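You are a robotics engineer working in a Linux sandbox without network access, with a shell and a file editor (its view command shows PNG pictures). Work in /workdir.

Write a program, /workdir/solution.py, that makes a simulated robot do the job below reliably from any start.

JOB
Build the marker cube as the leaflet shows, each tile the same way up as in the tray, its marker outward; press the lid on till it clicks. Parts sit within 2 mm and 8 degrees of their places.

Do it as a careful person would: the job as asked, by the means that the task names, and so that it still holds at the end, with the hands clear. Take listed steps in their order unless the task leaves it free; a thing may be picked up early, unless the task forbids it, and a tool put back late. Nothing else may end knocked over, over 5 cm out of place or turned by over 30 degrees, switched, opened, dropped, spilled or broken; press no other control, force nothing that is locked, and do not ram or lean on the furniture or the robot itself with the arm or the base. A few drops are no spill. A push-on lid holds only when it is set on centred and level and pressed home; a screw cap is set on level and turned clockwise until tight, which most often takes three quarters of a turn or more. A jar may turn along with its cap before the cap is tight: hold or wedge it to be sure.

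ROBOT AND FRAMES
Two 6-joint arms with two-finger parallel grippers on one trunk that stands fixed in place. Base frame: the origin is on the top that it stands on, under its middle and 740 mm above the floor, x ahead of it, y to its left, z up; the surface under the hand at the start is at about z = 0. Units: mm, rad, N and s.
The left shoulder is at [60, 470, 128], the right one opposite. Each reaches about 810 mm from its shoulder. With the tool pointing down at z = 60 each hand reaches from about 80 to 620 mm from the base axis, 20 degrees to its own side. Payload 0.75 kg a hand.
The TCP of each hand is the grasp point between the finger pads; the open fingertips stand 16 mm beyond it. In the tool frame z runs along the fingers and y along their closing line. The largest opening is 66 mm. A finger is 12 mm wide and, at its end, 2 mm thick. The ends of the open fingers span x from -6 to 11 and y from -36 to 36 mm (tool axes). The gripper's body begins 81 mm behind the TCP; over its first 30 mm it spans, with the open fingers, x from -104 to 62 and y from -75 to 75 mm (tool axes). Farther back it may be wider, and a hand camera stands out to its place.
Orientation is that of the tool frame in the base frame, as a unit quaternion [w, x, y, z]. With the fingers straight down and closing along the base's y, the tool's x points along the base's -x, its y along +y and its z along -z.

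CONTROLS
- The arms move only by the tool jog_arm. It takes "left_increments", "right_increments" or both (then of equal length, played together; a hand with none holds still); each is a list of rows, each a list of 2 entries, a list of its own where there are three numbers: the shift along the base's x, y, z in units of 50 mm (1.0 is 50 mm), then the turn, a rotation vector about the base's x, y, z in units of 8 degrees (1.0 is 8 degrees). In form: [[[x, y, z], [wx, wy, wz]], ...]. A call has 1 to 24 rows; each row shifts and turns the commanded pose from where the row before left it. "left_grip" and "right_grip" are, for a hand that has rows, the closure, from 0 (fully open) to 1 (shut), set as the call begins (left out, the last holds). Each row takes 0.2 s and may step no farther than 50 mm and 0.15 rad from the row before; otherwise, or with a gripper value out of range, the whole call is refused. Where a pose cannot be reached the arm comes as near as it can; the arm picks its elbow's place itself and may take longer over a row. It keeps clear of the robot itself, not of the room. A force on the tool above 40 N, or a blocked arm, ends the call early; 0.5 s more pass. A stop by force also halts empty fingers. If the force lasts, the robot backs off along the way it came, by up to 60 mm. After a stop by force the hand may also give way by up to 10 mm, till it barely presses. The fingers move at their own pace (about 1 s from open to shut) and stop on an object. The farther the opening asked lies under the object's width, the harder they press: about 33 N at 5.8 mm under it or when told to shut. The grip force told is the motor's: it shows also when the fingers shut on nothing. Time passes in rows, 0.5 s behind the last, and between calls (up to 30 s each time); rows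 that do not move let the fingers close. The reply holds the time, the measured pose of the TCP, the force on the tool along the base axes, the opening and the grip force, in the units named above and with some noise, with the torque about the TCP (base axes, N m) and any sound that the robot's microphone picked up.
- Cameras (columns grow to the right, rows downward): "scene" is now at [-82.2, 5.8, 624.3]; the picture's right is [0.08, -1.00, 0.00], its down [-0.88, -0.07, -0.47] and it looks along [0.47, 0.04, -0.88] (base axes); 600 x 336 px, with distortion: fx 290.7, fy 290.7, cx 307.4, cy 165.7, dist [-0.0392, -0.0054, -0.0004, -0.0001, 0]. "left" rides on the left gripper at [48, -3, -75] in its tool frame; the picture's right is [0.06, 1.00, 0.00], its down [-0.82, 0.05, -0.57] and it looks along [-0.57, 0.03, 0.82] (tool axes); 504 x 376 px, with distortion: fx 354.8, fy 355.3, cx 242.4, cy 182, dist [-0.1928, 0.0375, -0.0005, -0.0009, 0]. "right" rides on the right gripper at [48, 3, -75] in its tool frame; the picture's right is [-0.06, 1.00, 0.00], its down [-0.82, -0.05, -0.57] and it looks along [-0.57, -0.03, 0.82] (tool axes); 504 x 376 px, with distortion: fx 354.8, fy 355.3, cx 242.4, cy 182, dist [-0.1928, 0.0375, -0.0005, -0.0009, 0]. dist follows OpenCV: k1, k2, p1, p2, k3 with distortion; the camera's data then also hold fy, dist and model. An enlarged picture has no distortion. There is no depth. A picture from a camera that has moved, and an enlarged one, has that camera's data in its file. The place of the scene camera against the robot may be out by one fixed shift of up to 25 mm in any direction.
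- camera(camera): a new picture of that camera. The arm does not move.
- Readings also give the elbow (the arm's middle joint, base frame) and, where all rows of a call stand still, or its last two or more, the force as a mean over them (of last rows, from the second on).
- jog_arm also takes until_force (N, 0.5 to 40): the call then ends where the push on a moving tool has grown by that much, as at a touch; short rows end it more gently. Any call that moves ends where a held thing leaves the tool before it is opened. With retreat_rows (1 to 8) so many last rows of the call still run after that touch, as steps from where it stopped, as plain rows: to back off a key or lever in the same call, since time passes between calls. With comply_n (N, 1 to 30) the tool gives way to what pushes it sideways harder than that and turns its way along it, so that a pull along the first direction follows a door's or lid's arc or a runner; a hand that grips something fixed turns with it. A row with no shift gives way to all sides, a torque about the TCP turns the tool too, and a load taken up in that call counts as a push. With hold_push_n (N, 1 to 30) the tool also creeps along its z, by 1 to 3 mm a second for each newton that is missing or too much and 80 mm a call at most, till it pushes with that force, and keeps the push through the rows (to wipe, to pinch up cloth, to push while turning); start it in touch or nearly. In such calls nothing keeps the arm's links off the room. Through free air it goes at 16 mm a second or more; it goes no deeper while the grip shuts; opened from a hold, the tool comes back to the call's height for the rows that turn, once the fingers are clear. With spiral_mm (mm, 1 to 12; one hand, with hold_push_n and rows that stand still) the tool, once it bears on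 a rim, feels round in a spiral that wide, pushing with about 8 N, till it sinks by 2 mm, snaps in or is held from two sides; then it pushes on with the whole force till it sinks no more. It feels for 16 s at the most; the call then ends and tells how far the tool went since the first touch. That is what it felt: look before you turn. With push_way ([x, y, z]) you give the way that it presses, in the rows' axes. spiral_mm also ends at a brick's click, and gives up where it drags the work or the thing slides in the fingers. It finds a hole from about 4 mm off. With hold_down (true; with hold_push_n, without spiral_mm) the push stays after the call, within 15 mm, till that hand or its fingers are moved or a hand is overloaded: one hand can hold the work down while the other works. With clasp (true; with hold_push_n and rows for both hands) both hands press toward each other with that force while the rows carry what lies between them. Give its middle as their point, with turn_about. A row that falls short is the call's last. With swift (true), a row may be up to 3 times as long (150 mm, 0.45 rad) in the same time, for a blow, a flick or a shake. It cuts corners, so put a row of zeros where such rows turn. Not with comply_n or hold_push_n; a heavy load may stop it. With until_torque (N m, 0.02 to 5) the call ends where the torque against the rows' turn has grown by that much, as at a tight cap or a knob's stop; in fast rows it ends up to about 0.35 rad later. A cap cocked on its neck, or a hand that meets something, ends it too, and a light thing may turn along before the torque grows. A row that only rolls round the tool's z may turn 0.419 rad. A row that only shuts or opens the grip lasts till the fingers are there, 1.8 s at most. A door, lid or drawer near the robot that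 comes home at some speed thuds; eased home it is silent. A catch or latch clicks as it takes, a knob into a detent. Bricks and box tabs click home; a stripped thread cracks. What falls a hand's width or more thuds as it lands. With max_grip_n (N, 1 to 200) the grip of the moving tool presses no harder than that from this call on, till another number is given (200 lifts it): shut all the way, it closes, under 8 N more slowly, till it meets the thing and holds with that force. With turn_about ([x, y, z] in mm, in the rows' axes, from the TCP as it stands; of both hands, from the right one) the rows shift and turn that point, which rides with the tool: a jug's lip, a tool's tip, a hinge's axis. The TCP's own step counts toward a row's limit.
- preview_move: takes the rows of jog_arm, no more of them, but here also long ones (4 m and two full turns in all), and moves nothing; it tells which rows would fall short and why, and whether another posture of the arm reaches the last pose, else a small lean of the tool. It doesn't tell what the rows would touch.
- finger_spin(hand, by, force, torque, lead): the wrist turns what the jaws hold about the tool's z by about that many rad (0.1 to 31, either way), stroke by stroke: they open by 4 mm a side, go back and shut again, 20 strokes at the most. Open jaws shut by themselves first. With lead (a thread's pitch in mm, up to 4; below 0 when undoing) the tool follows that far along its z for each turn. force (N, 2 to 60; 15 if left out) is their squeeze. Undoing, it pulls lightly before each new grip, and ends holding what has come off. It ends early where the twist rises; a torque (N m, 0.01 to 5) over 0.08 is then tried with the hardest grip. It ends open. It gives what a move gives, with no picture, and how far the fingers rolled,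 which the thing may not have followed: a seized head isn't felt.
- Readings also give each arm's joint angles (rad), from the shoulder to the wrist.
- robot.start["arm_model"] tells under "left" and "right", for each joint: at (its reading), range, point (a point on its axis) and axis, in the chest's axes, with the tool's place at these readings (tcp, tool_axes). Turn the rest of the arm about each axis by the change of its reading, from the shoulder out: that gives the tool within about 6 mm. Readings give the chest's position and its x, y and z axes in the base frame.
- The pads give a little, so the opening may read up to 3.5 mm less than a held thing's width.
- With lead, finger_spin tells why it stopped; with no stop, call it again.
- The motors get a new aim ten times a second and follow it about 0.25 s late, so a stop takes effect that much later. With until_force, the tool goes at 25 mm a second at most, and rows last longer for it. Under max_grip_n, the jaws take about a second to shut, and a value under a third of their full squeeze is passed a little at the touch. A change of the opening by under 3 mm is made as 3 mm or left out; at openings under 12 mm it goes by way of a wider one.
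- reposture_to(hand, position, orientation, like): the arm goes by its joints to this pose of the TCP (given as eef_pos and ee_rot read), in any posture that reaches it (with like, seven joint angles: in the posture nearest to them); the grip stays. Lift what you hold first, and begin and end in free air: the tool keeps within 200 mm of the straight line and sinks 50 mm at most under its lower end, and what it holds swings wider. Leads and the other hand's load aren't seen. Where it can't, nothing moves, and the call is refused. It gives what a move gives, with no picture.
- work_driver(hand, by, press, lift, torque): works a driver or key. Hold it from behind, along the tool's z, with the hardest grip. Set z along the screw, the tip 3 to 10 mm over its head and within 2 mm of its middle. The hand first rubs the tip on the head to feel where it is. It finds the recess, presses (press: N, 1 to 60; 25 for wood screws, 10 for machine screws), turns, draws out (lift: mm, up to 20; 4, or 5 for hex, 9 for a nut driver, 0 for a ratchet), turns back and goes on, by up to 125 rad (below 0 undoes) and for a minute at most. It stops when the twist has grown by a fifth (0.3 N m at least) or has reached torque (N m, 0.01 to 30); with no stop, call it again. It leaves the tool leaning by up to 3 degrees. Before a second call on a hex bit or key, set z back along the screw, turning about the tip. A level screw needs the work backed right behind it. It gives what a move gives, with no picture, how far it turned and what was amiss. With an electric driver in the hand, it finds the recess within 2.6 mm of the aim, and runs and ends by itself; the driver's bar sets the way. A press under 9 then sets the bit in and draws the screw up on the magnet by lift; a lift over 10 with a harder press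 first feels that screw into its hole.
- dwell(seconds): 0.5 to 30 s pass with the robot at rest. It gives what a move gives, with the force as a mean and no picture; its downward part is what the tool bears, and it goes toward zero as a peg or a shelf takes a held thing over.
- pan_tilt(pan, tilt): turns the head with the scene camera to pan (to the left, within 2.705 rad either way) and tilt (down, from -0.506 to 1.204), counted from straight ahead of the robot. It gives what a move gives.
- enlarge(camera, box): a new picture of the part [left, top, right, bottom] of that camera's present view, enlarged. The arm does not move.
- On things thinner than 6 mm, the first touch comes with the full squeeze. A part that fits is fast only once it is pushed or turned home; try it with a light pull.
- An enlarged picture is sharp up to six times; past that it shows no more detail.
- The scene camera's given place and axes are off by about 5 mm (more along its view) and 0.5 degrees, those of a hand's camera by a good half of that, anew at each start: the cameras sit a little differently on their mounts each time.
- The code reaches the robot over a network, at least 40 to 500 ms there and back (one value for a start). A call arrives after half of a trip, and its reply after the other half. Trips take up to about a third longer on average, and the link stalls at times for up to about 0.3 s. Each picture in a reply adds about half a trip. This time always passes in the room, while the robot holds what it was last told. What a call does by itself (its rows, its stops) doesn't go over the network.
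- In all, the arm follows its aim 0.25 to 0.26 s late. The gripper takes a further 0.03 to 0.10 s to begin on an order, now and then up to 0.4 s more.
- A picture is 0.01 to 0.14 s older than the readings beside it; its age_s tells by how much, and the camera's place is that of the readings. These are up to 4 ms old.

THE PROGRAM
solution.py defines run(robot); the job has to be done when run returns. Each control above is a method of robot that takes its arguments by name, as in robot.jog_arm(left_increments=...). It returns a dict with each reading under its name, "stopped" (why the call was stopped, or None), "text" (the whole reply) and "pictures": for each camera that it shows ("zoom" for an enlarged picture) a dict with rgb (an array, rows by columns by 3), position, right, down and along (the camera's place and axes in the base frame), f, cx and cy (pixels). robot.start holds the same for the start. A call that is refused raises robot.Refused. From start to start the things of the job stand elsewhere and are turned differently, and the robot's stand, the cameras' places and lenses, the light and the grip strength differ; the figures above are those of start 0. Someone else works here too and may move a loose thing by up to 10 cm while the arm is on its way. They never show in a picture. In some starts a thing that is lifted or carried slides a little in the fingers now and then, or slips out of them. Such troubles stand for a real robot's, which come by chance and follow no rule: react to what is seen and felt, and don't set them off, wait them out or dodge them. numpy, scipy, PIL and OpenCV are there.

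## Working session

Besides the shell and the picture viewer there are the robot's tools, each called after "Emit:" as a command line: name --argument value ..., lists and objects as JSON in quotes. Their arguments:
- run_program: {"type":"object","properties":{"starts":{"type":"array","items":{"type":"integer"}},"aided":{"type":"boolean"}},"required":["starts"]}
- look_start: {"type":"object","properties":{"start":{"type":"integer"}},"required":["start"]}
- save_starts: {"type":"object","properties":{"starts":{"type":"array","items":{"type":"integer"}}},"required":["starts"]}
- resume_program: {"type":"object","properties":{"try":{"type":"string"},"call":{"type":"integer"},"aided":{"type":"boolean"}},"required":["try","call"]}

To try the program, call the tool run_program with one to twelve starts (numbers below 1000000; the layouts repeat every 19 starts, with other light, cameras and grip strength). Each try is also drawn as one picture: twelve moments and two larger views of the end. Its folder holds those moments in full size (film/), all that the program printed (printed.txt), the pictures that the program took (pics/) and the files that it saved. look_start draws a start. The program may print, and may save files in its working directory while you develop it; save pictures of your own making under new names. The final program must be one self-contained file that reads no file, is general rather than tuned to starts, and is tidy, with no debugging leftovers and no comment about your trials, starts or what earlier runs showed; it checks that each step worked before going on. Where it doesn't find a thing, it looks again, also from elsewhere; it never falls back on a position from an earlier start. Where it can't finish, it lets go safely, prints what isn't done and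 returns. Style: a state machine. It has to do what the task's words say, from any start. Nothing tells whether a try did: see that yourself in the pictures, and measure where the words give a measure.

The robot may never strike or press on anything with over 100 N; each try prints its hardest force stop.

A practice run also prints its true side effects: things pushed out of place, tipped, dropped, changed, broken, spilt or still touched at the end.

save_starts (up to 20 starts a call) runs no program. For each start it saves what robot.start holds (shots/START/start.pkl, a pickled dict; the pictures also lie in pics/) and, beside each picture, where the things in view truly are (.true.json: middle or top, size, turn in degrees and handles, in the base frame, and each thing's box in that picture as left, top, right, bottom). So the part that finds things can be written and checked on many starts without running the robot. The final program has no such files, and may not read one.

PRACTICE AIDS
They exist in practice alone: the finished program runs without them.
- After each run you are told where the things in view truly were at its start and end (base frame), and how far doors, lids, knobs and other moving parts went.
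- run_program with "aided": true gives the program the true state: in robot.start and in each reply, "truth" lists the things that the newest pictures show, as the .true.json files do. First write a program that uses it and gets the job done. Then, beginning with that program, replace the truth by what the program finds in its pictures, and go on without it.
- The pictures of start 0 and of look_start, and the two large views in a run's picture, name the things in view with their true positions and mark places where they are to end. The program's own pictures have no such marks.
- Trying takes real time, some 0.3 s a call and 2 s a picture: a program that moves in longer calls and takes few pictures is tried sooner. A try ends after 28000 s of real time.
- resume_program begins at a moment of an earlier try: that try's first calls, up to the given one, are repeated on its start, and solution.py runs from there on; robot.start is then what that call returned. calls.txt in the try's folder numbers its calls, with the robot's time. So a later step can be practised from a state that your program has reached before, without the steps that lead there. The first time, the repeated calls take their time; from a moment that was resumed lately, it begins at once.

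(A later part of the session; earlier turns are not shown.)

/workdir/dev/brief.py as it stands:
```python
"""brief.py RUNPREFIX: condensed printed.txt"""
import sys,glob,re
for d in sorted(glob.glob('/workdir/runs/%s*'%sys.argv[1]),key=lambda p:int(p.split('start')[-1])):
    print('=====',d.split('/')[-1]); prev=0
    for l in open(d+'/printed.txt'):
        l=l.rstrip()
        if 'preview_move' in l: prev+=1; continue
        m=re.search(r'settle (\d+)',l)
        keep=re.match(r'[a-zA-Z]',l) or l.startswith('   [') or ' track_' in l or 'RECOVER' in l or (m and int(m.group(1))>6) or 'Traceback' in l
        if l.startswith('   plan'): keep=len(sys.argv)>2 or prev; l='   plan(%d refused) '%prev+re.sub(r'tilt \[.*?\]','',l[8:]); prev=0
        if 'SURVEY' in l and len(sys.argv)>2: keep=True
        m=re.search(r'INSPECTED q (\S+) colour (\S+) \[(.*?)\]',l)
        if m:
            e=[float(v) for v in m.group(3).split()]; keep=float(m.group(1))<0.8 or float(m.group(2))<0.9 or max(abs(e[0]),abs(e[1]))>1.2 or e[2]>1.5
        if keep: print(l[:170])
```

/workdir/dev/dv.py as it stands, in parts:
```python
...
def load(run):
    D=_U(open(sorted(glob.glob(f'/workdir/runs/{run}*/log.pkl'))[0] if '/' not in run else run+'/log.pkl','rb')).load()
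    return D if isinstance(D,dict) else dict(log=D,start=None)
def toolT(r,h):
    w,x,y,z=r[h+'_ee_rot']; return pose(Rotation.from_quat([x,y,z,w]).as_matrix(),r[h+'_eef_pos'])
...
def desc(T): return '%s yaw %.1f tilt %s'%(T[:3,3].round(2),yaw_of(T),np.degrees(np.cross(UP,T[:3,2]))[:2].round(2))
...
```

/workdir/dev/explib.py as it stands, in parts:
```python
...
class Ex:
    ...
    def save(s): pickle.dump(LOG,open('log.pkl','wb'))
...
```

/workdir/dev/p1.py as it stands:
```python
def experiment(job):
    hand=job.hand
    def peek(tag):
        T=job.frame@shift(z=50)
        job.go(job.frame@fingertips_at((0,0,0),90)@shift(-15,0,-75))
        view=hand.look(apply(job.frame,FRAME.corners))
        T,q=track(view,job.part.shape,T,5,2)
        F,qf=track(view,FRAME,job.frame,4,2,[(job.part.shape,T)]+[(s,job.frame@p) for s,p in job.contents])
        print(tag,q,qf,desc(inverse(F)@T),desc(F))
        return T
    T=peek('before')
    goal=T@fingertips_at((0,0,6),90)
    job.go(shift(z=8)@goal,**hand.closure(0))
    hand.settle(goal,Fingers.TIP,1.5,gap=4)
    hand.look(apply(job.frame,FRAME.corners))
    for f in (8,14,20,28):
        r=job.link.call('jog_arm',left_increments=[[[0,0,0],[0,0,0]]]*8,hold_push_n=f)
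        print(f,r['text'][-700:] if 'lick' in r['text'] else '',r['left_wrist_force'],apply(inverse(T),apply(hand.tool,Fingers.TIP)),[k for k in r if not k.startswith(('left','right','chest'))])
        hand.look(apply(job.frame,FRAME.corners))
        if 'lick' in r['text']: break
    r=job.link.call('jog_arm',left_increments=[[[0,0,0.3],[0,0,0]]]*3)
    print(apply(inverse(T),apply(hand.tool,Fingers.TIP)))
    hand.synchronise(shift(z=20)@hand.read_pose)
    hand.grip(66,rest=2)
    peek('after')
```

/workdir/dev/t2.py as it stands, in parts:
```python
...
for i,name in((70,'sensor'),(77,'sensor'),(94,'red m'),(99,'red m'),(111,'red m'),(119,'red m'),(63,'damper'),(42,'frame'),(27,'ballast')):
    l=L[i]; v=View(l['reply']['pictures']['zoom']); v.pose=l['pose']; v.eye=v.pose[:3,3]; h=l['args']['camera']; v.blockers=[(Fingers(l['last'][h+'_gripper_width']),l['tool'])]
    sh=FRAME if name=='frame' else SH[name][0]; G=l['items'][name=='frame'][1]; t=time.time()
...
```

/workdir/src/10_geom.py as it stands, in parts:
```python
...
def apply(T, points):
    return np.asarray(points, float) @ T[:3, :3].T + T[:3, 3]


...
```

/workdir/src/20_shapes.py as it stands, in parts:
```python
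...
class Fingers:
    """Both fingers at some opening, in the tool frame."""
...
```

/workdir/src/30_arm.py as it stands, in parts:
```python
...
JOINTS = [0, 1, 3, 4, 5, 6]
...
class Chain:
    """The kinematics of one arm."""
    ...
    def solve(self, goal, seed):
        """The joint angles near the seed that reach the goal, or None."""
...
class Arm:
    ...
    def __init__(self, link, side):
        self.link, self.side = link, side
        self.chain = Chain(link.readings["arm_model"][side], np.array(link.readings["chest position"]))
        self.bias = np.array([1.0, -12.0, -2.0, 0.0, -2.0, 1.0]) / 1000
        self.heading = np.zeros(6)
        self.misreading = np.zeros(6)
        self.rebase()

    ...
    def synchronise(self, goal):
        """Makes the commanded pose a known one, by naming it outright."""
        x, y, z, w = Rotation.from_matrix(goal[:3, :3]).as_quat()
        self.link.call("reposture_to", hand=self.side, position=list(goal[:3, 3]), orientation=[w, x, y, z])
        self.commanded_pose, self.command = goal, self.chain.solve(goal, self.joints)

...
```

```bash
cd /workdir; ls runs | tail -30; ls runs/019_start15 runs/019_start15/film; python dev/brief.py 019 | head -150; cat dev/dv.py dev/ov.py
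```

```text
007_start2
008_start4
008_start5
009_start6
010_start6
011_start6
012_start6
013_start6
014_start6
015_start6
016_start6
017_start6
018_start10
018_start11
018_start12
018_start7
018_start8
018_start9
019_start13
019_start14
019_start15
019_start16
019_start17
019_start18
019_start19
019_start20
019_start21
019_start22
019_start23
019_start24
runs/019_start15:
calls.txt
film
film.png
log.pkl
pics
printed.txt
solution.py

runs/019_start15/film:
00_0s.png
01_10s.png
02_20s.png
03_32s.png
04_44s.png
05_54s.png
06_61s.png
07_74s.png
08_86s.png
09_97s.png
10_109s.png
11_118s.png
===== 019_start13
      219 INSPECTED q 1.00 colour 1.00 [ 0.09 -0.08  1.7 ] yaw -0.1 tilt [-0.2 -0.3]
   [222 jog_arm] None ['heard: snap']
the cube is built
===== 019_start14
   settle 10 left [0.03 1.02 4.63]
   [244 jog_arm] None ['heard: snap']
the cube is built
===== 019_start15
      62 INSPECTED q 0.32 colour 0.71 [-0.01 -0.07 -0.75] yaw -0.0 tilt [-0.4  0.1]
      62 INSPECTED q 0.24 colour 1.00 [ 0.03 -0.04  6.79] yaw 0.0 tilt [0.2 0.2]
      62 INSPECTED q 0.24 colour 1.00 [ 0.02 -0.04  6.94] yaw 0.0 tilt [0.2 0.1]
      62 INSPECTED q 0.30 colour 1.00 [ 0.02 -0.09  9.62] yaw -0.0 tilt [ 0.5 -0.1]
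      62 INSPECTED q 0.28 colour 1.00 [ 0.05 -0.02  9.73] yaw -0.0 tilt [ 0.8 -0.3]
      62 INSPECTED q 0.42 colour 1.00 [ 0.04 -0.16 16.15] yaw -0.0 tilt [-0.  0.]
      62 INSPECTED q 0.42 colour 1.00 [ 0.04 -0.16 16.16] yaw -0.0 tilt [-0.   0.1]
      62 INSPECTED q 0.42 colour 1.00 [ 0.03 -0.16 16.18] yaw -0.0 tilt [-0.   0.1]
inspect: the rubber damper is not in the frame
62 RECOVER rubber damper t=79
survey: the rubber damper is not to be recognised
67 RECOVER rubber damper t=86
survey: the rubber damper is not to be recognised
72 RECOVER rubber damper t=91
survey: the rubber damper is not to be recognised
77 RECOVER rubber damper t=96
survey: the rubber damper is not to be recognised
82 RECOVER rubber damper t=101
survey: the rubber damper is not to be recognised
87 RECOVER rubber damper t=106
survey: the rubber damper is not to be recognised
92 RECOVER rubber damper t=110
survey: the rubber damper is not to be recognised
not fitted: rubber damper, motion sensor, red tile, green tile, yellow tile, orange tile, lid
===== 019_start16
   [216 jog_arm] None ['heard: snap']
the cube is built
===== 019_start17
      81 INSPECTED q 0.92 colour 0.79 [-0.03  0.03 -0.06] yaw 0.0 tilt [-0.1 -1. ]
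   settle 8 left [0.25 0.74 5.63]
      219 track_frame Cube q 0.69 [170.85  23.4   -4.32] yaw -75.6 tilt [ 0.3 -0.1]
   [246 jog_arm] None ['heard: snap']
the cube is built
===== 019_start18
      37 track_frame Cube q 0.67 [193.92  15.53  -5.15] yaw -58.2 tilt [-0.6  0.7]
approach: the rubber damper is not where it was
46 RECOVER rubber damper t=62
      71 track_frame Cube q 0.67 [194.41  15.28  -5.31] yaw -59.1 tilt [-0.2 -0.1]
      73 track_load Ring q 0.48 [195.89  15.77  30.54] yaw 0.8 tilt [-0.   0.1]
      73 track_frame Cube q 0.67 [194.39  14.85  -5.1 ] yaw -59.1 tilt [-0.1 -0.1]
      100 track_frame Cube q 0.69 [195.6   15.67  -4.9 ] yaw -59.9 tilt [-0.2 -0.1]
      105 INSPECTED q 0.96 colour 0.88 [ 0.08 -0.05  0.61] yaw -0.0 tilt [ 0.1 -0.5]
   settle 8 left [-0.22  0.16  2.93]
   settle 12 left [-0.36 -0.92  2.64]
      248 track_frame Cube q 0.69 [183.77  11.7   -7.02] yaw -61.6 tilt [ 0.  -0.1]
      264 track_frame Cube q 0.66 [190.48  -0.03  -4.53] yaw -58.0 tilt [-0.2 -0.5]
      271 track_frame Cube q 0.67 [190.32   0.27  -4.91] yaw -58.1 tilt [-0.3 -0.6]
   [272 jog_arm] None ['heard: snap']
      273 track_frame Cube q 0.70 [190.49   0.37  -4.89] yaw -58.0 tilt [-0.2 -0.8]
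      276 track_frame Cube q 0.67 [190.58  -0.55  -5.15] yaw -57.9 tilt [-0.3 -1.1]
the cube is built
===== 019_start19
      25 track_load Ring q 0.66 [158.42 -30.46  41.34] yaw -31.3 tilt [-0.2 -0.2]
      194 track_frame Cube q 0.69 [159.77 -34.13  -0.9 ] yaw -118.0 tilt [-0.2 -0.8]
      211 track_frame Cube q 0.67 [159.76 -30.78  -1.71] yaw -121.5 tilt [-0.2  0.1]
   [227 jog_arm] None ['heard: snap']
      232 track_frame Cube q 0.66 [160.32 -31.57  -4.43] yaw -121.0 tilt [-0.  -0.2]
      232 INSPECTED q 1.00 colour 1.00 [ 0.37 -0.42  1.55] yaw -0.1 tilt [0.2 0. ]
the cube is built
===== 019_start20
      58 track_load Ring q 0.53 [156.67 -24.32  32.51] yaw 18.9 tilt [ 0.1 -0.4]
      84 INSPECTED q 0.95 colour 0.88 [-0.03  0.15  0.26] yaw 0.0 tilt [-0.2 -0.7]
   settle 12 left [0.55 0.91 4.25]
      211 track_frame Cube q 0.70 [147.54 -23.05  -3.2 ] yaw -70.1 tilt [-0.  -0.3]
   settle 12 left [-0.12  0.95  4.36]
   [280 jog_arm] None ['heard: snap']
the cube is built
===== 019_start21
   settle 8 left [0.4  0.81 4.31]
   settle 9 left [-0.15 -0.64  4.24]
   [233 jog_arm] None ['heard: snap']
the cube is built
===== 019_start22
carry: the frame is not where it was
95 RECOVER motion sensor t=126
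   settle 12 left [-0.56  0.52  3.84]
   plan(1 refused) left source [192.79 164.99  10.  ] yaw -179.2  tool yaw -89 tip [ -0. -13.  -2.] place yaw -2
   settle 12 left [-1.03  2.23  0.73]
   settle 8 left [ 0.44 -0.42  4.26]
   settle 8 left [ 0.29 -0.65  4.65]
   [331 jog_arm] None ['heard: snap']
      340 INSPECTED q 0.51 colour 1.00 [-0.31  0.17 -3.41] yaw 0.7 tilt [2.7 0.8]
      340 INSPECTED q 0.26 colour 0.75 [ 0.05 -0.02  2.08] yaw -0.1 tilt [ 0.1 -2.8]
      340 INSPECTED q 0.24 colour 0.75 [ 0.14 -0.05  2.44] yaw -0.1 tilt [ 0.1 -3. ]
inspect: the lid is not in the frame
340 RECOVER lid t=437
survey: the frame is not to be seen
344 RECOVER lid t=444
survey: the frame is not to be seen
348 RECOVER lid t=451
survey: the frame is not to be seen
352 RECOVER lid t=459
survey: the frame is not to be seen
356 RECOVER lid t=468
survey: the frame is not to be seen
360 RECOVER lid t=476
survey: the frame is not to be seen
not fitted: lid
===== 019_start23
      95 INSPECTED q 0.93 colour 0.83 [0.17 0.12 0.39] yaw 0.0 tilt [-0.5 -0. ]
   [241 jog_arm] None ['heard: snap']
the cube is built
===== 019_start24
   settle 7 left [0.07 0.45 4.8 ]
      218 track_frame Cube q 0.69 [181.92  82.41  -2.19] yaw -86.6 tilt [-0.3 -0.3]
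      222 track_frame Cube q 0.70 [181.61  82.52  -2.34] yaw -86.8 tilt [-0.3 -0.1]
   [231 jog_arm] None ['heard: snap']
the cube is built
import sys,pickle,time,glob,json,os
import numpy as np,cv2
np.set_printoptions(suppress=True,precision=2,linewidth=220)
for f in sorted(glob.glob('/workdir/src/*.py')): exec(compile(open(f).read(),f,'exec'),globals())
from PIL import Image
class _U(pickle.Unpickler):
    def persistent_load(self,p):
        if p[0]=='Frame': return FRAME
        if p[0]=='part': return PARTS[p[1]].shape
        o=object.__new__(globals()[p[0]]); o.__dict__.update(p[1]); return o
PARTS={p.name:p for p in leaflet_steps()}
def load(run):
    D=_U(open(sorted(glob.glob(f'/workdir/runs/{run}*/log.pkl'))[0] if '/' not in run else run+'/log.pkl','rb')).load()
    return D if isinstance(D,dict) else dict(log=D,start=None)
def toolT(r,h):
    w,x,y,z=r[h+'_ee_rot']; return pose(Rotation.from_quat([x,y,z,w]).as_matrix(),r[h+'_eef_pos'])
def draw(view,items,scale=1.5,im=None,gamma=1):
    rgb=view.rgb if gamma==1 else (255*(view.rgb/255.)**gamma).astype(np.uint8)
    if im is None: im=cv2.resize(rgb,None,fx=scale,fy=scale,interpolation=cv2.INTER_CUBIC)
    for it in items:
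        shape,T=it[:2]; rows,px,n=view.edges(shape,T,it[2] if len(it)>2 else ())
        if len(rows)==0: continue
        c=max(1,0.2*view.scale(apply(T,shape.centre)))
        off,w=view.nearest_edges(px,n,rows[:,9:],3*c)
        for u,r,ww in zip(px,off,w):
            col=(0,255,0) if ww>0 and abs(r)<c else (255,0,255) if ww>0 else (0,200,255)
            cv2.circle(im,tuple(((u+0.5)*scale*16-8).astype(int)),20,col,-1,cv2.LINE_AA,4)
    return im
def tile_up(ims,out='/workdir/dev/a.png',cols=3):
    w=max(i.shape[1] for i in ims);h=max(i.shape[0] for i in ims)
    M=Image.new('RGB',(w*cols,h*((len(ims)+cols-1)//cols)))
    for i,im in enumerate(ims): M.paste(Image.fromarray(im),(w*(i%cols),h*(i//cols)))
    M.save(out)
def desc(T): return '%s yaw %.1f tilt %s'%(T[:3,3].round(2),yaw_of(T),np.degrees(np.cross(UP,T[:3,2]))[:2].round(2))
def truth_of(start,name):
    return [a for a in json.load(open(f'/workdir/shots/{start%19}/pics/000_scene.true.json'))['things'] if name in a['name']][0]
def calibrate(make,x0,items,sig,iters=4,reach=4):
    """items: (view,T,blockers). Joint fit of shape parameters and poses (sample sets must keep their order)."""
    x=np.array(x0,float); items=[list(i) for i in items]
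    for it in range(iters):
        H=np.diag(1/np.square(np.array(sig,float)))*0.25; g=H@(np.array(x0)-x); allr=[]
        for I in items:
            v,T,bl=I; sh=make(x); T,q=fit(v,sh,T,(10,10),0.8,bl); I[1]=T
            rows,px,n=v.edges(sh,T,bl); off,w=v.nearest_edges(px,n,rows[:,9:],reach)
            Jp=[]
            for e in np.eye(len(x)):
                r2=make(x+e*0.01).edges(apply(inverse(T),v.eye))
                d=np.linalg.norm(r2[None,:,:3]-rows[:,None,:3],axis=2)+np.linalg.norm(r2[None,:,3:6]-rows[:,None,3:6],axis=2); k=d.argmin(1)
                Jp.append(((v.project(apply(T,r2[k,:3]))-px)*n).sum(1)*100*(d.min(1)<0.1))
            sl=np.stack([((v.project(apply(T,rows[:,:3]+1e-3*a))-px)*n).sum(1) for a in np.eye(3)],1)*1e3
            Jq=np.hstack([sl,np.cross(rows[:,:3]-sh.centre,sl)]); Jp=np.array(Jp).T
            ww=w/(1+(off/(reach/2/(1+it*.5)))**2)**2
            A=Jq.T@(Jq*ww[:,None])+np.diag([1e-4]*3+[1]*3); B=Jq.T@(Jp*ww[:,None]); Ai=np.linalg.inv(A)
            H=H+Jp.T@(Jp*ww[:,None])-B.T@Ai@B; g=g+Jp.T@(ww*off)-B.T@Ai@(Jq.T@(ww*off)); allr+=list(abs(off[w>0]))
        x=x+np.linalg.solve(H,g)
    print('params',x.round(3),'sd',(0.5*np.sqrt(np.diag(np.linalg.inv(H)))).round(2),'median res px %.2f'%np.median(allr))
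    return x,items
"""ov.py run call... : overlays of logged tracks -> dev/a.png"""
import sys,pickle,glob,numpy as np,cv2
sys.path.insert(0,'/workdir'); sys.path.insert(0,'/workdir/dev')
from dv import *
def overlay(D,n,scale=1.0):
    e=D['log'][n-1]; p=list(e['reply']['pictures'].values())[0]; v=View(p); items=[]
    for t in e['tracks']:
        v.pose=t['pose']; v.eye=v.pose[:3,3]; v.blockers=t['vb']; items.append((t['shape'],t['T'],t['blockers']))
    im=draw(v,items,scale); cv2.putText(im,'%d '%n+' '.join('%.2f'%t['q'] for t in e['tracks']),(3,14),0,0.5,(255,255,0),1); return im
if __name__=='__main__':
    D=load(sys.argv[1]); ns=[]
    for a in sys.argv[2:]:
        if '-' in a: lo,hi=map(int,a.split('-')); ns+=[n for n in range(lo,min(hi,len(D['log']))+1) if D['log'][n-1]['reply'].get('pictures')]
        else: ns.append(int(a))
    tile_up([overlay(D,n,1.0 if len(ns)>4 else 1.5) for n in ns],cols=3 if len(ns)>4 else 2)
```

```bash
cd /workdir; sed -n '/SURVEY rubber/,/RECOVER/p' runs/019_start15/printed.txt | head -60; cd dev; python ov.py ../runs/019_start15 45-62
```

```text
34 SURVEY rubber damper t=44
      36 best_frame [0.71] [210.18 -14.81  -4.04] yaw -78.6 tilt [0.6 0.3]
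      37 recognise [0.97] [ 94.58 240.45  -2.84] yaw 4.0 tilt [ 2.5 -1.1]
   plan left source [ 93.1  238.56   2.01] yaw 4.0 tilt [ 2.5 -1.1] tool yaw 4 tip [0.  0.  2.5] place yaw 11
38 APPROACH rubber damper t=48
      40 recognise [0.94] [ 92.  227.    0.1] yaw 3.9 tilt [ 0.6 -2.4]
      42 approach Ring q 0.95 [ 91.64 226.97   1.15] yaw 3.9 tilt [ 0.  -1.7]
42 GRASP rubber damper t=54
   settle 3 left [ 0.59 -0.38 -0.38]
48 CARRY rubber damper t=62
      50 best_frame [0.9] [207.42 -27.18  -3.95] yaw -79.0 tilt [-0.2 -0.1]
50 ENGAGE rubber damper t=67
   52 in frame [ 0.37  1.07 23.92] yaw -0.1 tilt [-0.  -0.1] z 43.92 F [1.7, -3.9, 5.6] tip [-1.67 -0.12  3.79]
   settle 3 left [ 0.66 -1.1   4.56]
   57 in frame [ 0.37 -0.45 18.47] yaw -0.2 tilt [ 0.2 -0.4] z 38.47 F [-5.2, 19.6, 3.7] tip [-1.8  -0.16  4.02]
57 RELEASE rubber damper t=74
   59 in frame [-0.12 -0.54 19.35] yaw 0.1 tilt [ 1.  -7.1] z 39.35 F [0.9, -3.8, 21.8] tip [-1.55 -0.2  -0.55]
60 INSPECT rubber damper t=77
      62 INSPECTED q 0.32 colour 0.71 [-0.01 -0.07 -0.75] yaw -0.0 tilt [-0.4  0.1]
      62 INSPECTED q 0.24 colour 1.00 [ 0.03 -0.04  6.79] yaw 0.0 tilt [0.2 0.2]
      62 INSPECTED q 0.24 colour 1.00 [ 0.02 -0.04  6.94] yaw 0.0 tilt [0.2 0.1]
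      62 INSPECTED q 0.30 colour 1.00 [ 0.02 -0.09  9.62] yaw -0.0 tilt [ 0.5 -0.1]
      62 INSPECTED q 0.28 colour 1.00 [ 0.05 -0.02  9.73] yaw -0.0 tilt [ 0.8 -0.3]
      62 INSPECTED q 0.42 colour 1.00 [ 0.04 -0.16 16.15] yaw -0.0 tilt [-0.  0.]
      62 INSPECTED q 0.42 colour 1.00 [ 0.04 -0.16 16.16] yaw -0.0 tilt [-0.   0.1]
      62 INSPECTED q 0.42 colour 1.00 [ 0.03 -0.16 16.18] yaw -0.0 tilt [-0.   0.1]
inspect: the rubber damper is not in the frame
62 RECOVER rubber damper t=79
64 SURVEY rubber damper t=83
      66 best_frame [0.62] [210.18 -15.84  -3.97] yaw -78.6 tilt [0.6 0.2]
      67 recognise [0.28] None
survey: the rubber damper is not to be recognised
67 RECOVER rubber damper t=86
69 SURVEY rubber damper t=90
      71 best_frame [0.62] [210.08 -15.83  -3.76] yaw -78.6 tilt [0.6 0.2]
      72 recognise [0.25] None
survey: the rubber damper is not to be recognised
72 RECOVER rubber damper t=91
74 SURVEY rubber damper t=95
      76 best_frame [0.63] [210.24 -15.84  -4.07] yaw -78.7 tilt [0.6 0.2]
      77 recognise [0.24] None
survey: the rubber damper is not to be recognised
77 RECOVER rubber damper t=96
79 SURVEY rubber damper t=100
      81 best_frame [0.62] [210.01 -15.85  -3.59] yaw -78.6 tilt [0.6 0.1]
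      82 recognise [0.31] None
survey: the rubber damper is not to be recognised
82 RECOVER rubber damper t=101
84 SURVEY rubber damper t=105
      86 best_frame [0.62] [209.83 -15.81  -3.27] yaw -78.7 tilt [0.6 0.2]
      87 recognise [0.31] None
survey: the rubber damper is not to be recognised
87 RECOVER rubber damper t=106
89 SURVEY rubber damper t=109
      91 best_frame [0.63] [209.9  -15.82  -3.33] yaw -78.7 tilt [0.6 0.1]
      92 recognise [0.29] None
survey: the rubber damper is not to be recognised
92 RECOVER rubber damper t=110
94 SURVEY rubber damper t=114
      96 best_frame [0.63] [209.88 -15.84  -3.36] yaw -78.6 tilt [0.6 0.2]
```

View /workdir/dev/a.png

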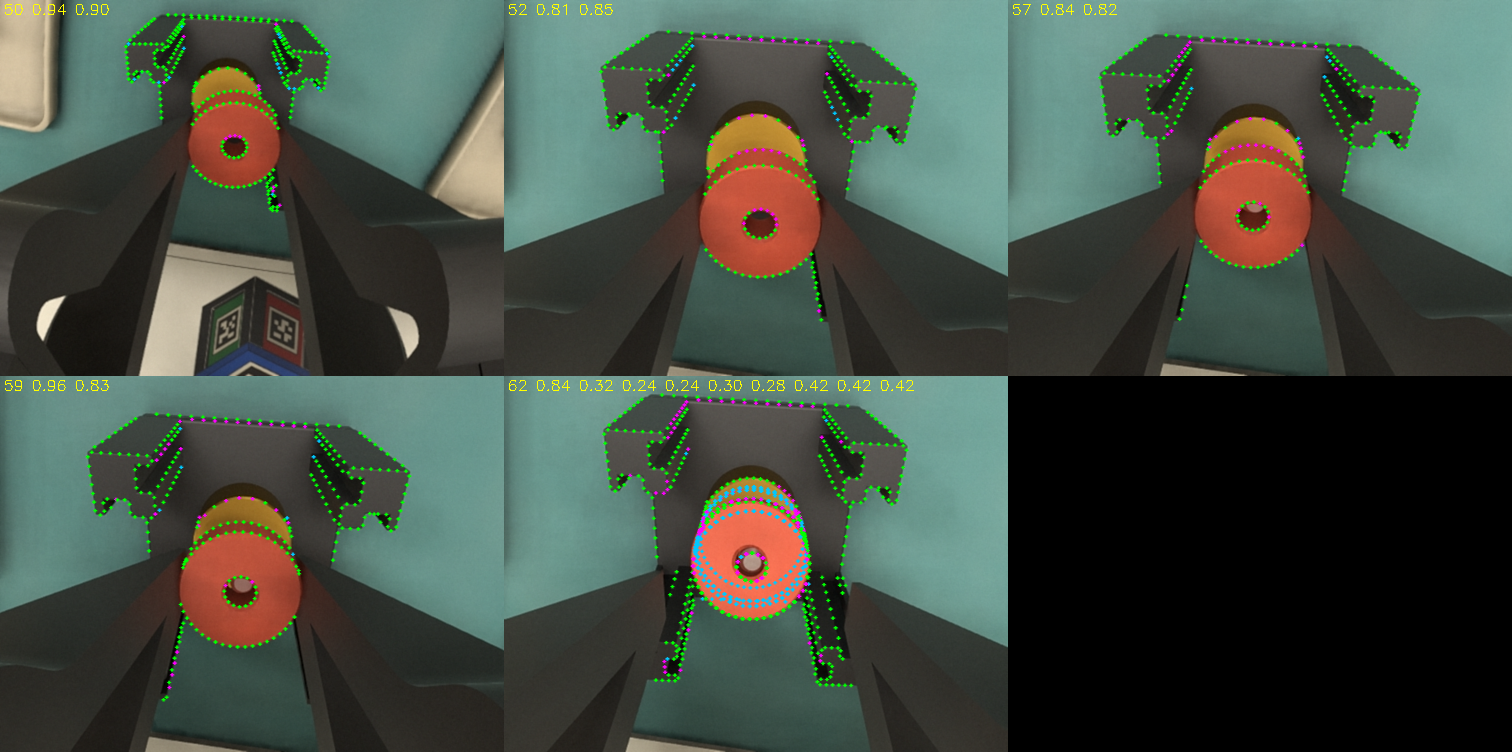

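```bash
cd /workdir; sed -n '/SURVEY lid/,/RECOVER/p' runs/019_start22/printed.txt | head -70 | cut -c1-190; cd dev; python ov.py ../runs/019_start22 300-340
```

```text
242 SURVEY lid t=322
      244 best_frame [0.74] [209.77 -68.27  14.95] yaw -92.3 tilt [0.6 0.5]
      245 recognise [0.91, 0.91, 0.91, 0.93, 0.94] [186.22 161.2   23.81] yaw -179.2 tilt [-0.1 -0.2]
   [246 preview_move] None ['left hand would fall short: row 5, 6 (row 5: the arm is stretched; short by 9.0 mm and 0.052 rad; no clear posture reaches the last pose from here; it does with 
   plan left source [192.79 164.99  10.  ] yaw -179.2 tilt [-0.1 -0.2] tool yaw -89 tip [ -0. -13.  -2.] place yaw -2
247 APPROACH lid t=327
      249 recognise [0.96] [181.49 160.96   8.79] yaw -177.9 tilt [0.5 0.1]
      251 approach Plate q 1.00 [181.35 161.08   8.51] yaw -177.8 tilt [0.5 0. ]
251 GRASP lid t=335
   settle 2 left [-0.93  0.39 -0.58]
256 CARRY lid t=343
      258 best_frame [0.89] [202.71 -69.63  -4.4 ] yaw -91.0 tilt [-0.1  0. ]
258 ENGAGE lid t=347
   260 in frame [ 7.3  -0.48  6.7 ] yaw -0.1 tilt [-0.  -1.1] z 56.70 F [5.3, -23.4, 7.2] tip [  0.15 -13.78  -2.8 ]
   settle 6 left [ 0.27 -0.15  2.03]
   268 in frame [ 0.41 -2.9   7.77] yaw -0.5 tilt [ 0.1 -0.2] z 57.77 F [-0.3, 0.3, 2.8] tip [  0.15 -12.62  -2.79]
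   270 in frame [ 0.51 -0.38  3.54] yaw 0.1 tilt [1.3 0.4] z 53.54 F [-6.0, 26.2, 2.1] tip [  0.15 -12.06  -2.78]
   settle 12 left [-1.03  2.23  0.73]
   284 in frame [-2.77 -1.58  6.67] yaw 0.3 tilt [0.3 0.6] z 56.67 F [-4.7, 22.0, -1.3] tip [  0.14 -11.74  -2.75]
   286 in frame [-2.55 -1.57  6.62] yaw 0.4 tilt [0.2 0.7] z 56.62 F [-6.2, 22.3, 2.6] tip [  0.14 -11.75  -2.77]
   288 in frame [ 4.62  1.59 14.01] yaw -1.1 tilt [ 1.6 -0.7] z 64.01 F [-4.3, 20.7, -4.3] tip [  0.13 -11.7   -2.79]
   settle 8 left [ 0.44 -0.42  4.26]
   298 in frame [ 0.28 -0.5   8.32] yaw -0.3 tilt [0.3 0.3] z 58.32 F [-3.9, 15.0, -1.8] tip [  0.15 -11.73  -2.78]
   300 in frame [0.08 1.2  8.75] yaw 0.0 tilt [1.4 0.4] z 58.75 F [-0.4, 1.9, 0.0] tip [  0.12 -11.67  -2.82]
   settle 8 left [ 0.29 -0.65  4.65]
   310 in frame [0.15 0.22 8.45] yaw 0.5 tilt [0.8 0.7] z 58.45 F [-0.1, -2.1, 4.6] tip [  0.14 -11.71  -2.78]
   312 in frame [0.78 1.06 6.24] yaw -0.5 tilt [1.3 0.3] z 56.24 F [1.2, -0.5, -0.2] tip [  0.15 -11.73  -2.78]
   settle 5 left [ 0.13 -0.99  5.93]
   319 in frame [-0.47  0.21  5.87] yaw -0.6 tilt [0.6 0.9] z 55.87 F [0.8, -4.0, 5.3] tip [  0.15 -11.71  -2.79]
   321 in frame [-0.21 -0.29  3.23] yaw -0.5 tilt [0.5 0.8] z 53.23 F [1.6, -5.3, 6.0] tip [  0.14 -11.75  -2.76]
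321 RELEASE lid t=413
   323 in frame [-0.27 -0.57  3.01] yaw -0.0 tilt [0.2 0.5] z 53.01 F [4.6, -24.3, 5.6] tip [  0.16 -11.53  -2.73]
324 INSPECT lid t=416
      326 INSPECTED q 1.00 colour 1.00 [-0.32 -0.35  1.12] yaw -0.3 tilt [0.1 0.2]
326 PRESS lid t=418
   [331 jog_arm] None ['heard: snap']
   settle 6 left [-0.12 -1.77  7.08]
338 INSPECT lid t=435
      340 INSPECTED q 0.51 colour 1.00 [-0.31  0.17 -3.41] yaw 0.7 tilt [2.7 0.8]
      340 INSPECTED q 0.26 colour 0.75 [ 0.05 -0.02  2.08] yaw -0.1 tilt [ 0.1 -2.8]
      340 INSPECTED q 0.24 colour 0.75 [ 0.14 -0.05  2.44] yaw -0.1 tilt [ 0.1 -3. ]
inspect: the lid is not in the frame
340 RECOVER lid t=437
342 SURVEY lid t=440
      344 best_frame [0.57] [334.97 444.79   7.27] yaw -46.7 tilt [ 0.6 -0.4]
survey: the frame is not to be seen
344 RECOVER lid t=444
346 SURVEY lid t=450
survey: the frame is not to be seen
348 RECOVER lid t=451
350 SURVEY lid t=458
survey: the frame is not to be seen
352 RECOVER lid t=459
354 SURVEY lid t=467
survey: the frame is not to be seen
356 RECOVER lid t=468
358 SURVEY lid t=475
survey: the frame is not to be seen
360 RECOVER lid t=476
362 SURVEY lid t=484
survey: the frame is not to be seen
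364 FINISH lid t=485
not fitted: lid
```

View /workdir/dev/a.png

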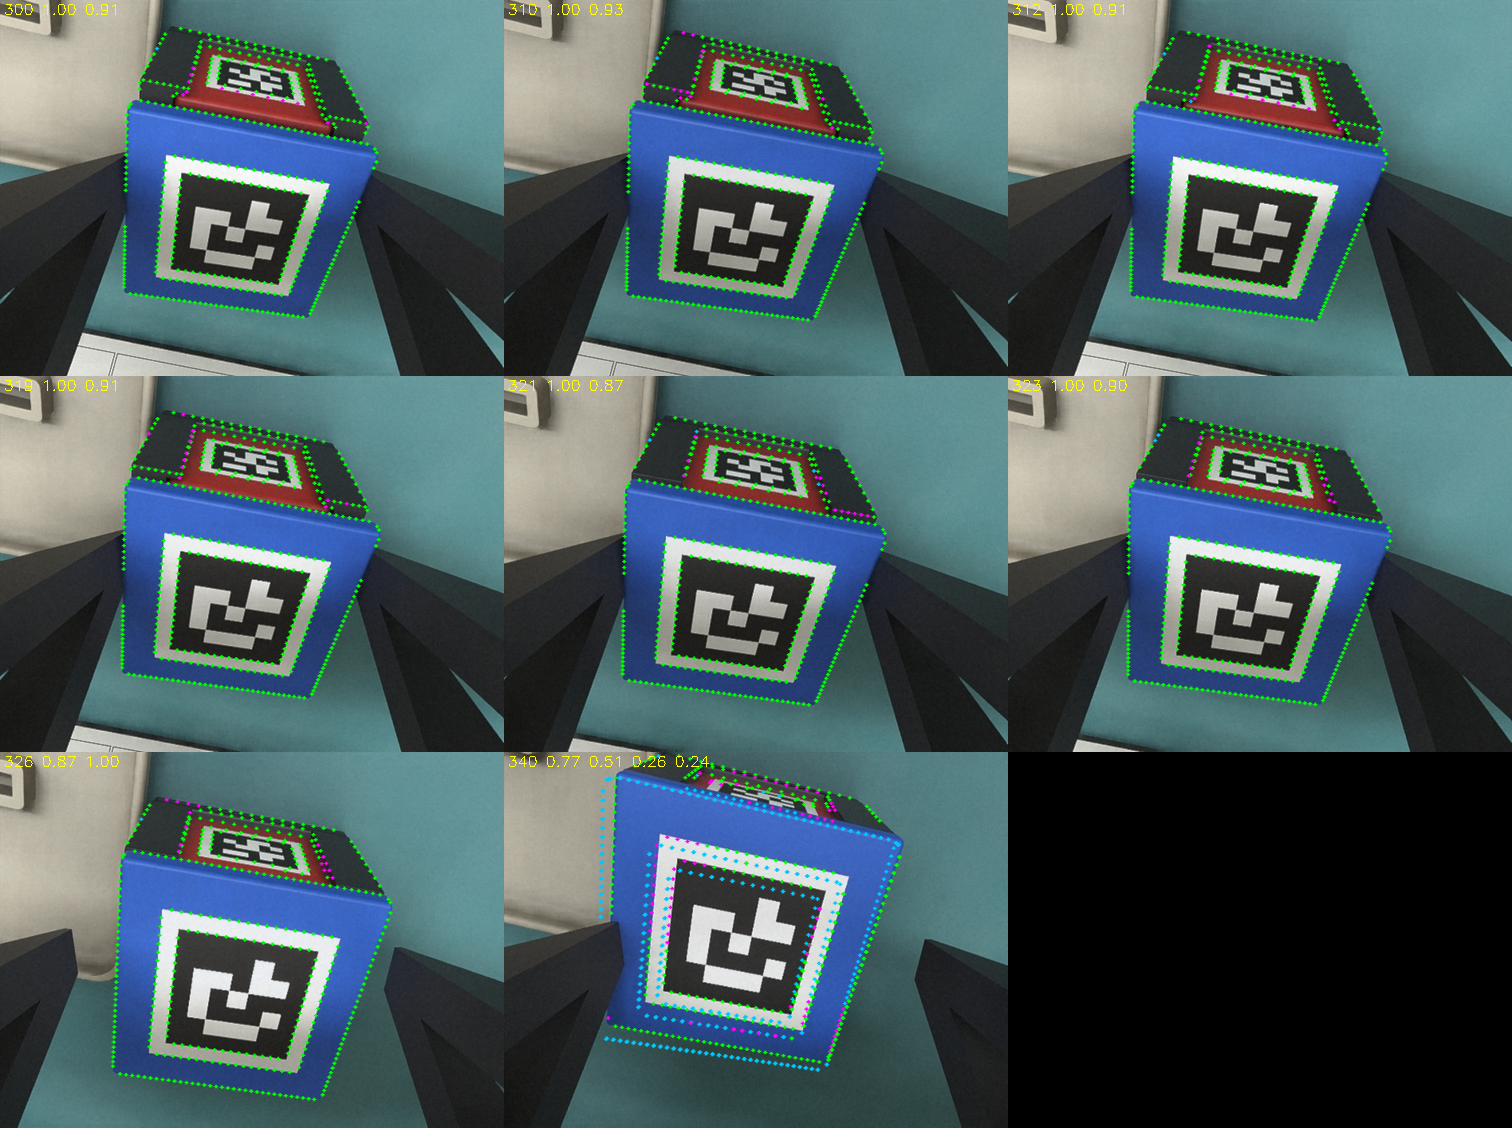

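```bash
cd /workdir/dev; cat > pr.py <<'E'
"""pr.py run side lo hi: tool tip, force per call"""
import sys
from dv import *
D=load(sys.argv[1]); s=sys.argv[2]
for n in range(int(sys.argv[3]),min(int(sys.argv[4]),len(D['log']))+1):
    e=D['log'][n-1]; r=e['reply']
    if s+'_eef_pos' not in r or e['name'] in('enlarge','camera'): continue
    T=toolT(r,s); a={k:(len(v) if 'incr' in k else v) for k,v in e['args'].items() if k not in('position','orientation','hand')}
    print(n,e['name'][:5],apply(T,Fingers.TIP).round(1),'F',r[s+'_wrist_force'],'w',r[s+'_gripper_width'],r.get('heard') or '',r.get('stopped') or '',{k.replace(s+'_','')[:4]:(round(v,2) if isinstance(v,float) else v) for k,v in a.items()})
E
python pr.py ../runs/019_start22 left 319 340; python - <<'E'
from dv import *
D=load('../runs/019_start22')
for n in (326,340):
    for t in D['log'][n-1]['tracks']: print(n,t['by'],round(t['q'],2),desc(t['T']))
print(D['start']['arm_model']['left'])
E
```

```text
320 jog_a [201.8 -70.7  47.2] F [1.6, -5.3, 6.0] w 56.8   {'incr': 4}
322 jog_a [201.5 -70.8  46.9] F [4.6, -24.3, 5.6] w 56.6   {'incr': 2}
324 jog_a [201.9 -70.6  44.9] F [4.4, -18.8, 2.2] w 66.0   {'incr': 3, 'grip': 0.0}
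325 jog_a [201.2 -73.7  58.5] F [-5.7, 25.5, -4.3] w 66.0   {'incr': 4}
327 jog_a [202.7 -73.9  58. ] F [-0.5, 3.6, 1.5] w 0.0   {'incr': 4, 'grip': 1.0}
328 jog_a [215.8 -70.9  57. ] F [0.2, -5.1, 3.0] w 0.0   {'incr': 3}
329 jog_a [214.6 -69.9  53.4] F [6.5, -19.4, 6.8] w 0.0   {'incr': 2}
330 jog_a [214.4 -70.   53.5] F [1.3, 0.1, -1.4] w 0.0   {'incr': 2}
331 jog_a [212.5 -70.1  53.7] F [3.0, -9.2, 0.2] w 0.0 snap  {'incr': 2}
332 jog_a [213.4 -70.4  54.1] F [3.1, -8.9, 0.5] w 0.0   {'incr': 2}
333 jog_a [213.5 -70.4  54.4] F [-1.7, 9.8, -6.6] w 0.0   {'incr': 2}
334 jog_a [213.4 -71.6  60.4] F [0.6, -1.5, -2.3] w 0.0   {'incr': 2}
335 jog_a [214.9 -76.4  54. ] F [2.0, -11.0, 15.9] w 0.0   {'incr': 8, 'hold': 13}
336 jog_a [216.4 -74.7  86.2] F [-6.7, 25.1, -4.6] w 0.0   {'incr': 3}
337 repos [214.5 -71.1  76.8] F [0.6, -5.1, 5.1] w 0.0   {}
338 jog_a [224.  -69.9  73.5] F [0.2, -2.0, 3.8] w 66.0   {'incr': 4, 'grip': 0.0}
339 jog_a [213.9 -63.9  53.1] F [10.7, -23.1, 14.9] w 66.0   {'incr': 3}
326 track_frame 0.87 [203.51 -70.02  -4.14] yaw -86.7 tilt [-0.32 -0.  ]
326 inspect 1.0 [203.14 -69.44  46.98] yaw -87.0 tilt [-0.11 -0.13]
340 track_frame 0.77 [204.02 -71.29  -1.36] yaw -86.9 tilt [0.73 0.57]
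340 inspect 0.51 [204.65 -71.56  45.22] yaw -86.2 tilt [ 1.64 -2.1 ]
340 inspect 0.26 [204.53 -72.    50.71] yaw -87.0 tilt [-2.04  0.29]
340 inspect 0.24 [204.5  -72.09  51.07] yaw -87.0 tilt [-2.23  0.34]
{'at': [0.91246, 0.35116, 0.0, 1.02852, 0.00035, 1.77709, 0.91071], 'range': [[-3.05433, 3.05433], [-1.81514, 1.22173], [0.0, 0.0], [0.03491, 3.10669], [-3.05433, 3.05433], [-1.8326, 2.19911], [-3.05433, 3.05433]], 'point': [[60.0, 470.0, -48.0], [60.0, 470.0, 0.0], [60.0, 470.0, 0.0], [157.4, 344.1, 261.2], [277.5, 188.8, 299.2], [337.6, 111.2, 318.2], [336.6, 112.4, 213.5]], 'axis': [[0.0, 0.0, -1.0], [0.791, 0.6118, 0.0], [0.0, 0.0, 0.0], [0.791, 0.6118, 0.0], [-0.6007, 0.7766, -0.1899], [0.791, 0.6118, -0.0003], [0.0096, -0.0118, 0.9999]], 'slides': [False, False, False, False, False, False, False], 'tcp': [335.7, 113.5, 118.5], 'tool_axes': [[-1.0, 0.0009, 0.0088], [0.001, 0.9999, 0.0118], [-0.0088, 0.0118, -0.9999]]}
```

```bash
cd /workdir/dev; cat > db.py <<'E'
from dv import *
import matplotlib
E
python -c "import matplotlib; print(matplotlib.__version__)"; cat > db.py <<'E'
from dv import *
rows=[]
for d in sorted(glob.glob('../runs/019*')):
    D=load(d); st=D['start']
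    ch={s:Chain(st['arm_model'][s],np.array(st['chest position'])) for s in('left','right')}
    prev={}
    for n,e in enumerate(D['log']):
        r=e['reply']
        if 'left_eef_pos' not in r: continue
        for s in('left','right'):
            q=ch[s].solve(toolT(r,s),np.array(r[s+'_joint angles'])[JOINTS])
            if e['name']=='jog_arm' and s+'_increments' in e['args'] and 'cmd' in e and s in prev and prev[s][1] is not None:
                T=toolT(r,s)
                rows.append(np.r_[int(d.split('start')[-1]),n+1,s=='left',np.linalg.norm(T[:2,3]-ch[s].points[0,:2]),T[2,3],e['cmd']-q,q-prev[s][0],e['cmd']-prev[s][1],len(e['args'][s+'_increments']),q])
                prev[s]=(q,e['cmd'])
            elif e['name']=='jog_arm' and s+'_increments' in e['args']: prev[s]=(q,e.get('cmd'))
            elif e['name']=='reposture_to': prev[s]=(q,None)
R=np.array(rows); np.save('db.npy',R); print(R.shape)
E
python db.py; python - <<'E'
import numpy as np
np.set_printoptions(suppress=True,precision=1,linewidth=200)
R=np.load('/workdir/dev/db.npy'); reach=R[:,3]; res=R[:,5:11]*1000; dq=R[:,11:17]*1000; n=R[:,23]
for j in (1,2):
  print('joint',j)
  for lo,hi in((200,300),(300,400),(400,450),(450,500),(500,540),(540,600)):
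    out=[]
    for sg in(1,-1):
        m=(reach>=lo)&(reach<hi)&(dq[:,j]*sg>4)&(n<=6)
        out.append('%4d: %6.1f +- %4.1f'%(m.sum(),np.median(res[m,j]),1.48*np.median(abs(res[m,j]-np.median(res[m,j])))) if m.sum()>2 else '')
    print(lo,hi,out)
print('per start/side shoulder: up, down medians')
for st in np.unique(R[:,0]):
    for sd in(1,0):
        m=(R[:,0]==st)&(R[:,2]==sd)&(n<=6)&(reach>400)
        print(int(st),sd,' | '.join('%6.1f %6.1f'%tuple(np.median(res[m&(dq[:,j]*sg>3),j]) if (m&(dq[:,j]*sg>3)).any() else np.nan for sg in(1,-1)) for j in range(6)))
E
```

```text
(1668, 30)
joint 1
200 300 [' 124:    1.1 +-  3.9', '  55:  -26.3 +-  5.1']
300 400 [' 111:   -0.3 +-  2.9', '  47:  -35.3 +-  3.8']
400 450 ['  51:   -1.1 +-  3.8', '  25:  -39.9 +-  3.7']
450 500 [' 116:   -3.3 +-  3.8', '  48:  -39.8 +-  8.5']
500 540 ['  82:   -4.0 +-  5.0', '  31:  -45.4 +-  5.9']
540 600 ['  18:    6.4 +- 14.5', '  21:  -29.7 +- 25.7']
joint 2
200 300 [' 102:    2.7 +-  4.5', '  65:  -12.0 +-  3.8']
300 400 ['  90:    1.0 +-  3.3', '  50:  -13.4 +-  3.3']
400 450 ['  45:   -0.9 +-  6.1', '  37:  -13.1 +-  4.9']
450 500 [' 115:    0.0 +-  5.3', '  61:  -12.2 +-  5.3']
500 540 ['  95:    1.2 +-  8.1', '  54:  -10.3 +-  6.3']
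540 600 ['  49:   38.8 +- 40.7', '  34:   48.5 +- 25.9']
per start/side shoulder: up, down medians
13 1    1.4   -0.9 |   -2.5  -40.8 |    0.9  -12.3 |   -0.6    0.9 |    0.1   -5.1 |    0.7    0.7
13 0    2.7   -1.7 |   -5.0  -38.0 |   -2.7  -15.1 |    0.2   -3.0 |    5.8    0.9 |    2.5    0.5
14 1    1.8   -1.9 |   -4.9  -44.5 |    2.0  -12.9 |    2.8   -1.0 |   -0.5   -2.9 |    0.8   -0.4
14 0    3.0    3.6 |   -4.2  -47.8 |    0.3  -11.5 |   -1.5    0.3 |    4.6    0.7 |   -1.3   -1.1
15 1    1.0   -1.3 |   -4.0    nan |    5.0  -11.8 |    2.7   -2.3 |    2.2   -6.0 |    0.1   -2.1
15 0    nan    nan |    nan    nan |    nan    nan |    nan    nan |    nan    nan |    nan    nan
16 1    2.2   -3.1 |   -3.3  -45.5 |    0.1  -13.7 |   -0.5   -0.9 |    3.7   -2.1 |    1.6   -0.4
16 0    2.6   -2.8 |   -3.0  -45.1 |   -2.5  -12.4 |    1.2   -1.4 |    4.2   -1.4 |    0.2   -3.2
17 1    1.0   -2.2 |   -4.4  -35.5 |    2.4  -16.5 |    3.0    0.1 |    2.9   -5.9 |   -2.8   -1.5
17 0    0.2   -2.0 |   -5.5  -47.4 |    3.9   -9.6 |   -0.3   -0.5 |    1.7   -1.7 |    0.1   -3.9
18 1    0.4   -4.3 |   -3.8  -38.2 |    1.0  -12.8 |    3.1   -0.4 |   -2.4   -4.9 |   -0.2   -2.8
18 0    3.5    0.4 |   -6.2  -47.1 |   -3.2   -8.0 |   -0.0    0.8 |    5.7    4.5 |    3.2    4.0
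19 1    3.1   -4.0 |   -3.1  -45.9 |    4.6   -9.6 |    1.4   -3.5 |   -3.3   -2.6 |    4.0   -4.1
19 0    4.0    1.1 |   -2.5  -40.7 |   -0.5  -12.2 |    3.0   -2.1 |    2.3   -0.9 |    1.2   -1.1
20 1    0.3   -2.8 |   -3.3  -41.0 |   -0.7  -12.4 |    0.5   -1.2 |   -0.6   -0.2 |    0.9   -3.2
20 0    0.6   -1.5 |    0.0  -41.3 |   -3.2  -13.7 |   -0.1   -0.5 |    2.6    1.1 |   -1.8   -3.9
21 1    1.2   -1.8 |   -5.5  -44.5 |    0.4   -8.7 |    0.3   -0.6 |    0.5   -2.6 |    2.0    2.7
21 0    0.6   -1.0 |   -2.5  -39.3 |   -1.4  -16.0 |    0.3   -0.9 |    2.6    1.2 |    0.8   -0.7
22 1  -26.3  -31.7 |   18.0  -14.0 |   53.9   56.4 |   58.2   54.6 |  -22.5  -18.5 |  -17.7  -22.0
22 0    0.3   -2.5 |    3.5  -36.7 |    6.2   -3.3 |    5.7   -5.3 |  -10.4  -10.4 |   -1.8  -12.8
23 1    0.9   -2.7 |   -4.8  -41.0 |    3.2  -11.1 |    1.1   -2.1 |   -1.7    0.2 |    2.4   -0.5
23 0    2.6   -2.0 |   -1.3  -32.9 |   -2.9  -17.0 |    2.9   -1.2 |    4.8   -2.4 |    5.2   -1.2
24 1    2.7   -4.0 |   -1.8  -39.1 |   -0.1  -14.5 |    2.7   -1.0 |    0.9   -2.5 |    0.0   -5.0
24 0    3.7   -0.0 |   -4.9  -42.0 |   -4.9  -11.6 |   -0.1   -0.5 |    0.7    2.2 |    4.4   -0.9Traceback (most recent call last):
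  File "<string>", line 1, in <module>
    import matplotlib; print(matplotlib.__version__)
    ^^^^^^^^^^^^^^^^^
ModuleNotFoundError: No module named 'matplotlib'
```

```bash
cd /workdir/dev; python - <<'E'
import numpy as np
np.set_printoptions(suppress=True,precision=0,linewidth=200)
R=np.load('/workdir/dev/db.npy')
m=(R[:,0]==22)
for r in R[m]:
    if r[2]==1 and (r[1]<272 and r[1]>150 or r[1]<100 and r[23]>6) or r[2]==0 and r[23]>8: print(int(r[1]),'LR'[int(1-r[2])],int(r[3]),int(r[4]),r[5:11]*1000,int(r[23]))
E
grep -n "\[" ../runs/019_start22/printed.txt | grep -v "in frame\|best_frame\|recognise\|settle\|INSPECTED\|approach\|plan" | cut -c1-300
```

```text
13 L 350 76 [ 7. -4.  1. -0.  2.  8.] 12
26 L 535 97 [-36.   8.  61.  59. -25. -31.] 17
28 L 532 79 [-37.   2.  61.  65. -29. -35.] 7
47 L 530 97 [-30.   3.  58.  57. -26. -27.] 7
49 L 231 253 [-59.  -4.  90.  15. -22. -50.] 14
53 L 244 92 [-52.  59.  59.  54. -59. -57.] 15
62 L 527 63 [-31.  30.  40.  59. -23. -32.] 18
80 L 228 237 [-55.   6.  78.  10. -13. -46.] 15
84 L 252 83 [-51.  78.  46.  33. -52. -57.] 9
94 L 517 48 [-26.  34.  39.  55. -23. -35.] 14
97 L 231 234 [-51.   5.  83.   7. -24. -42.] 15
131 R 428 109 [  2.   7. -24.   7.  12.  -7.] 10
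143 R 212 234 [-1. -7. -6.  2. -3. -8.] 11
147 R 234 109 [  0. -15.   2.   3.   1.  -4.] 12
155 R 415 105 [  1.   6. -19.  -6.   6.  -4.] 19
169 R 216 233 [ -9. -17. -10.   1.  -1.  -6.] 16
218 R 319 107 [ -9. -21.   3.   8.  -5. -16.] 13
226 R 454 108 [ -8.   4. -11.   8.  -7.  -5.] 19
243 R 215 235 [ -4. -14.  11.  -2.  -7.  -9.] 17
248 L 300 86 [ 26.  42.  69. -82. -84.  66.] 16
250 L 315 48 [ 26.  48.  49. -90. -85.  86.] 3
252 L 314 28 [ 31.  64.  51. -99. -82. 101.] 6
253 L 324 24 [  31.   63.   45. -113.  -75.  123.] 2
254 L 324 22 [  29.   63.   32. -112.  -69.  120.] 2
255 L 326 22 [  26.   60.   37. -107.  -68.  115.] 4
256 L 319 34 [ 24.  25.  38. -92. -68.  94.] 3
257 L 565 67 [-21.  27.  31.  37.  -1.  -3.] 18
259 L 564 66 [-34.  -9.  73.  56. -22. -20.] 6
261 L 557 64 [-34. -12.  59.  59. -18. -23.] 2
262 L 559 68 [-29. -23.  59.  59. -28. -25.] 2
263 L 558 68 [-28. -29.  74.  59. -28. -21.] 2
264 L 557 67 [-28. -32.  68.  60. -29. -21.] 2
265 L 559 70 [-30. -34.  59.  60. -25. -22.] 2
266 L 558 69 [-27. -36.  71.  59. -26. -20.] 2
267 L 557 68 [-29.   9.  62.  57. -26. -20.] 4
269 L 559 64 [-30.  22.  36.  57. -17. -17.] 2
271 L 559 64 [-30. -24.  61.  57. -26. -18.] 2
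160:   [246 preview_move] None ['left hand would fall short: row 5, 6 (row 5: the arm is stretched; short by 9.0 mm and 0.052 rad; no clear posture reaches the last pose from here; it does with the tool turned by [-0.262, 0.017, -0.035] rad about the base axes)']
192:   [331 jog_arm] None ['heard: snap']
```

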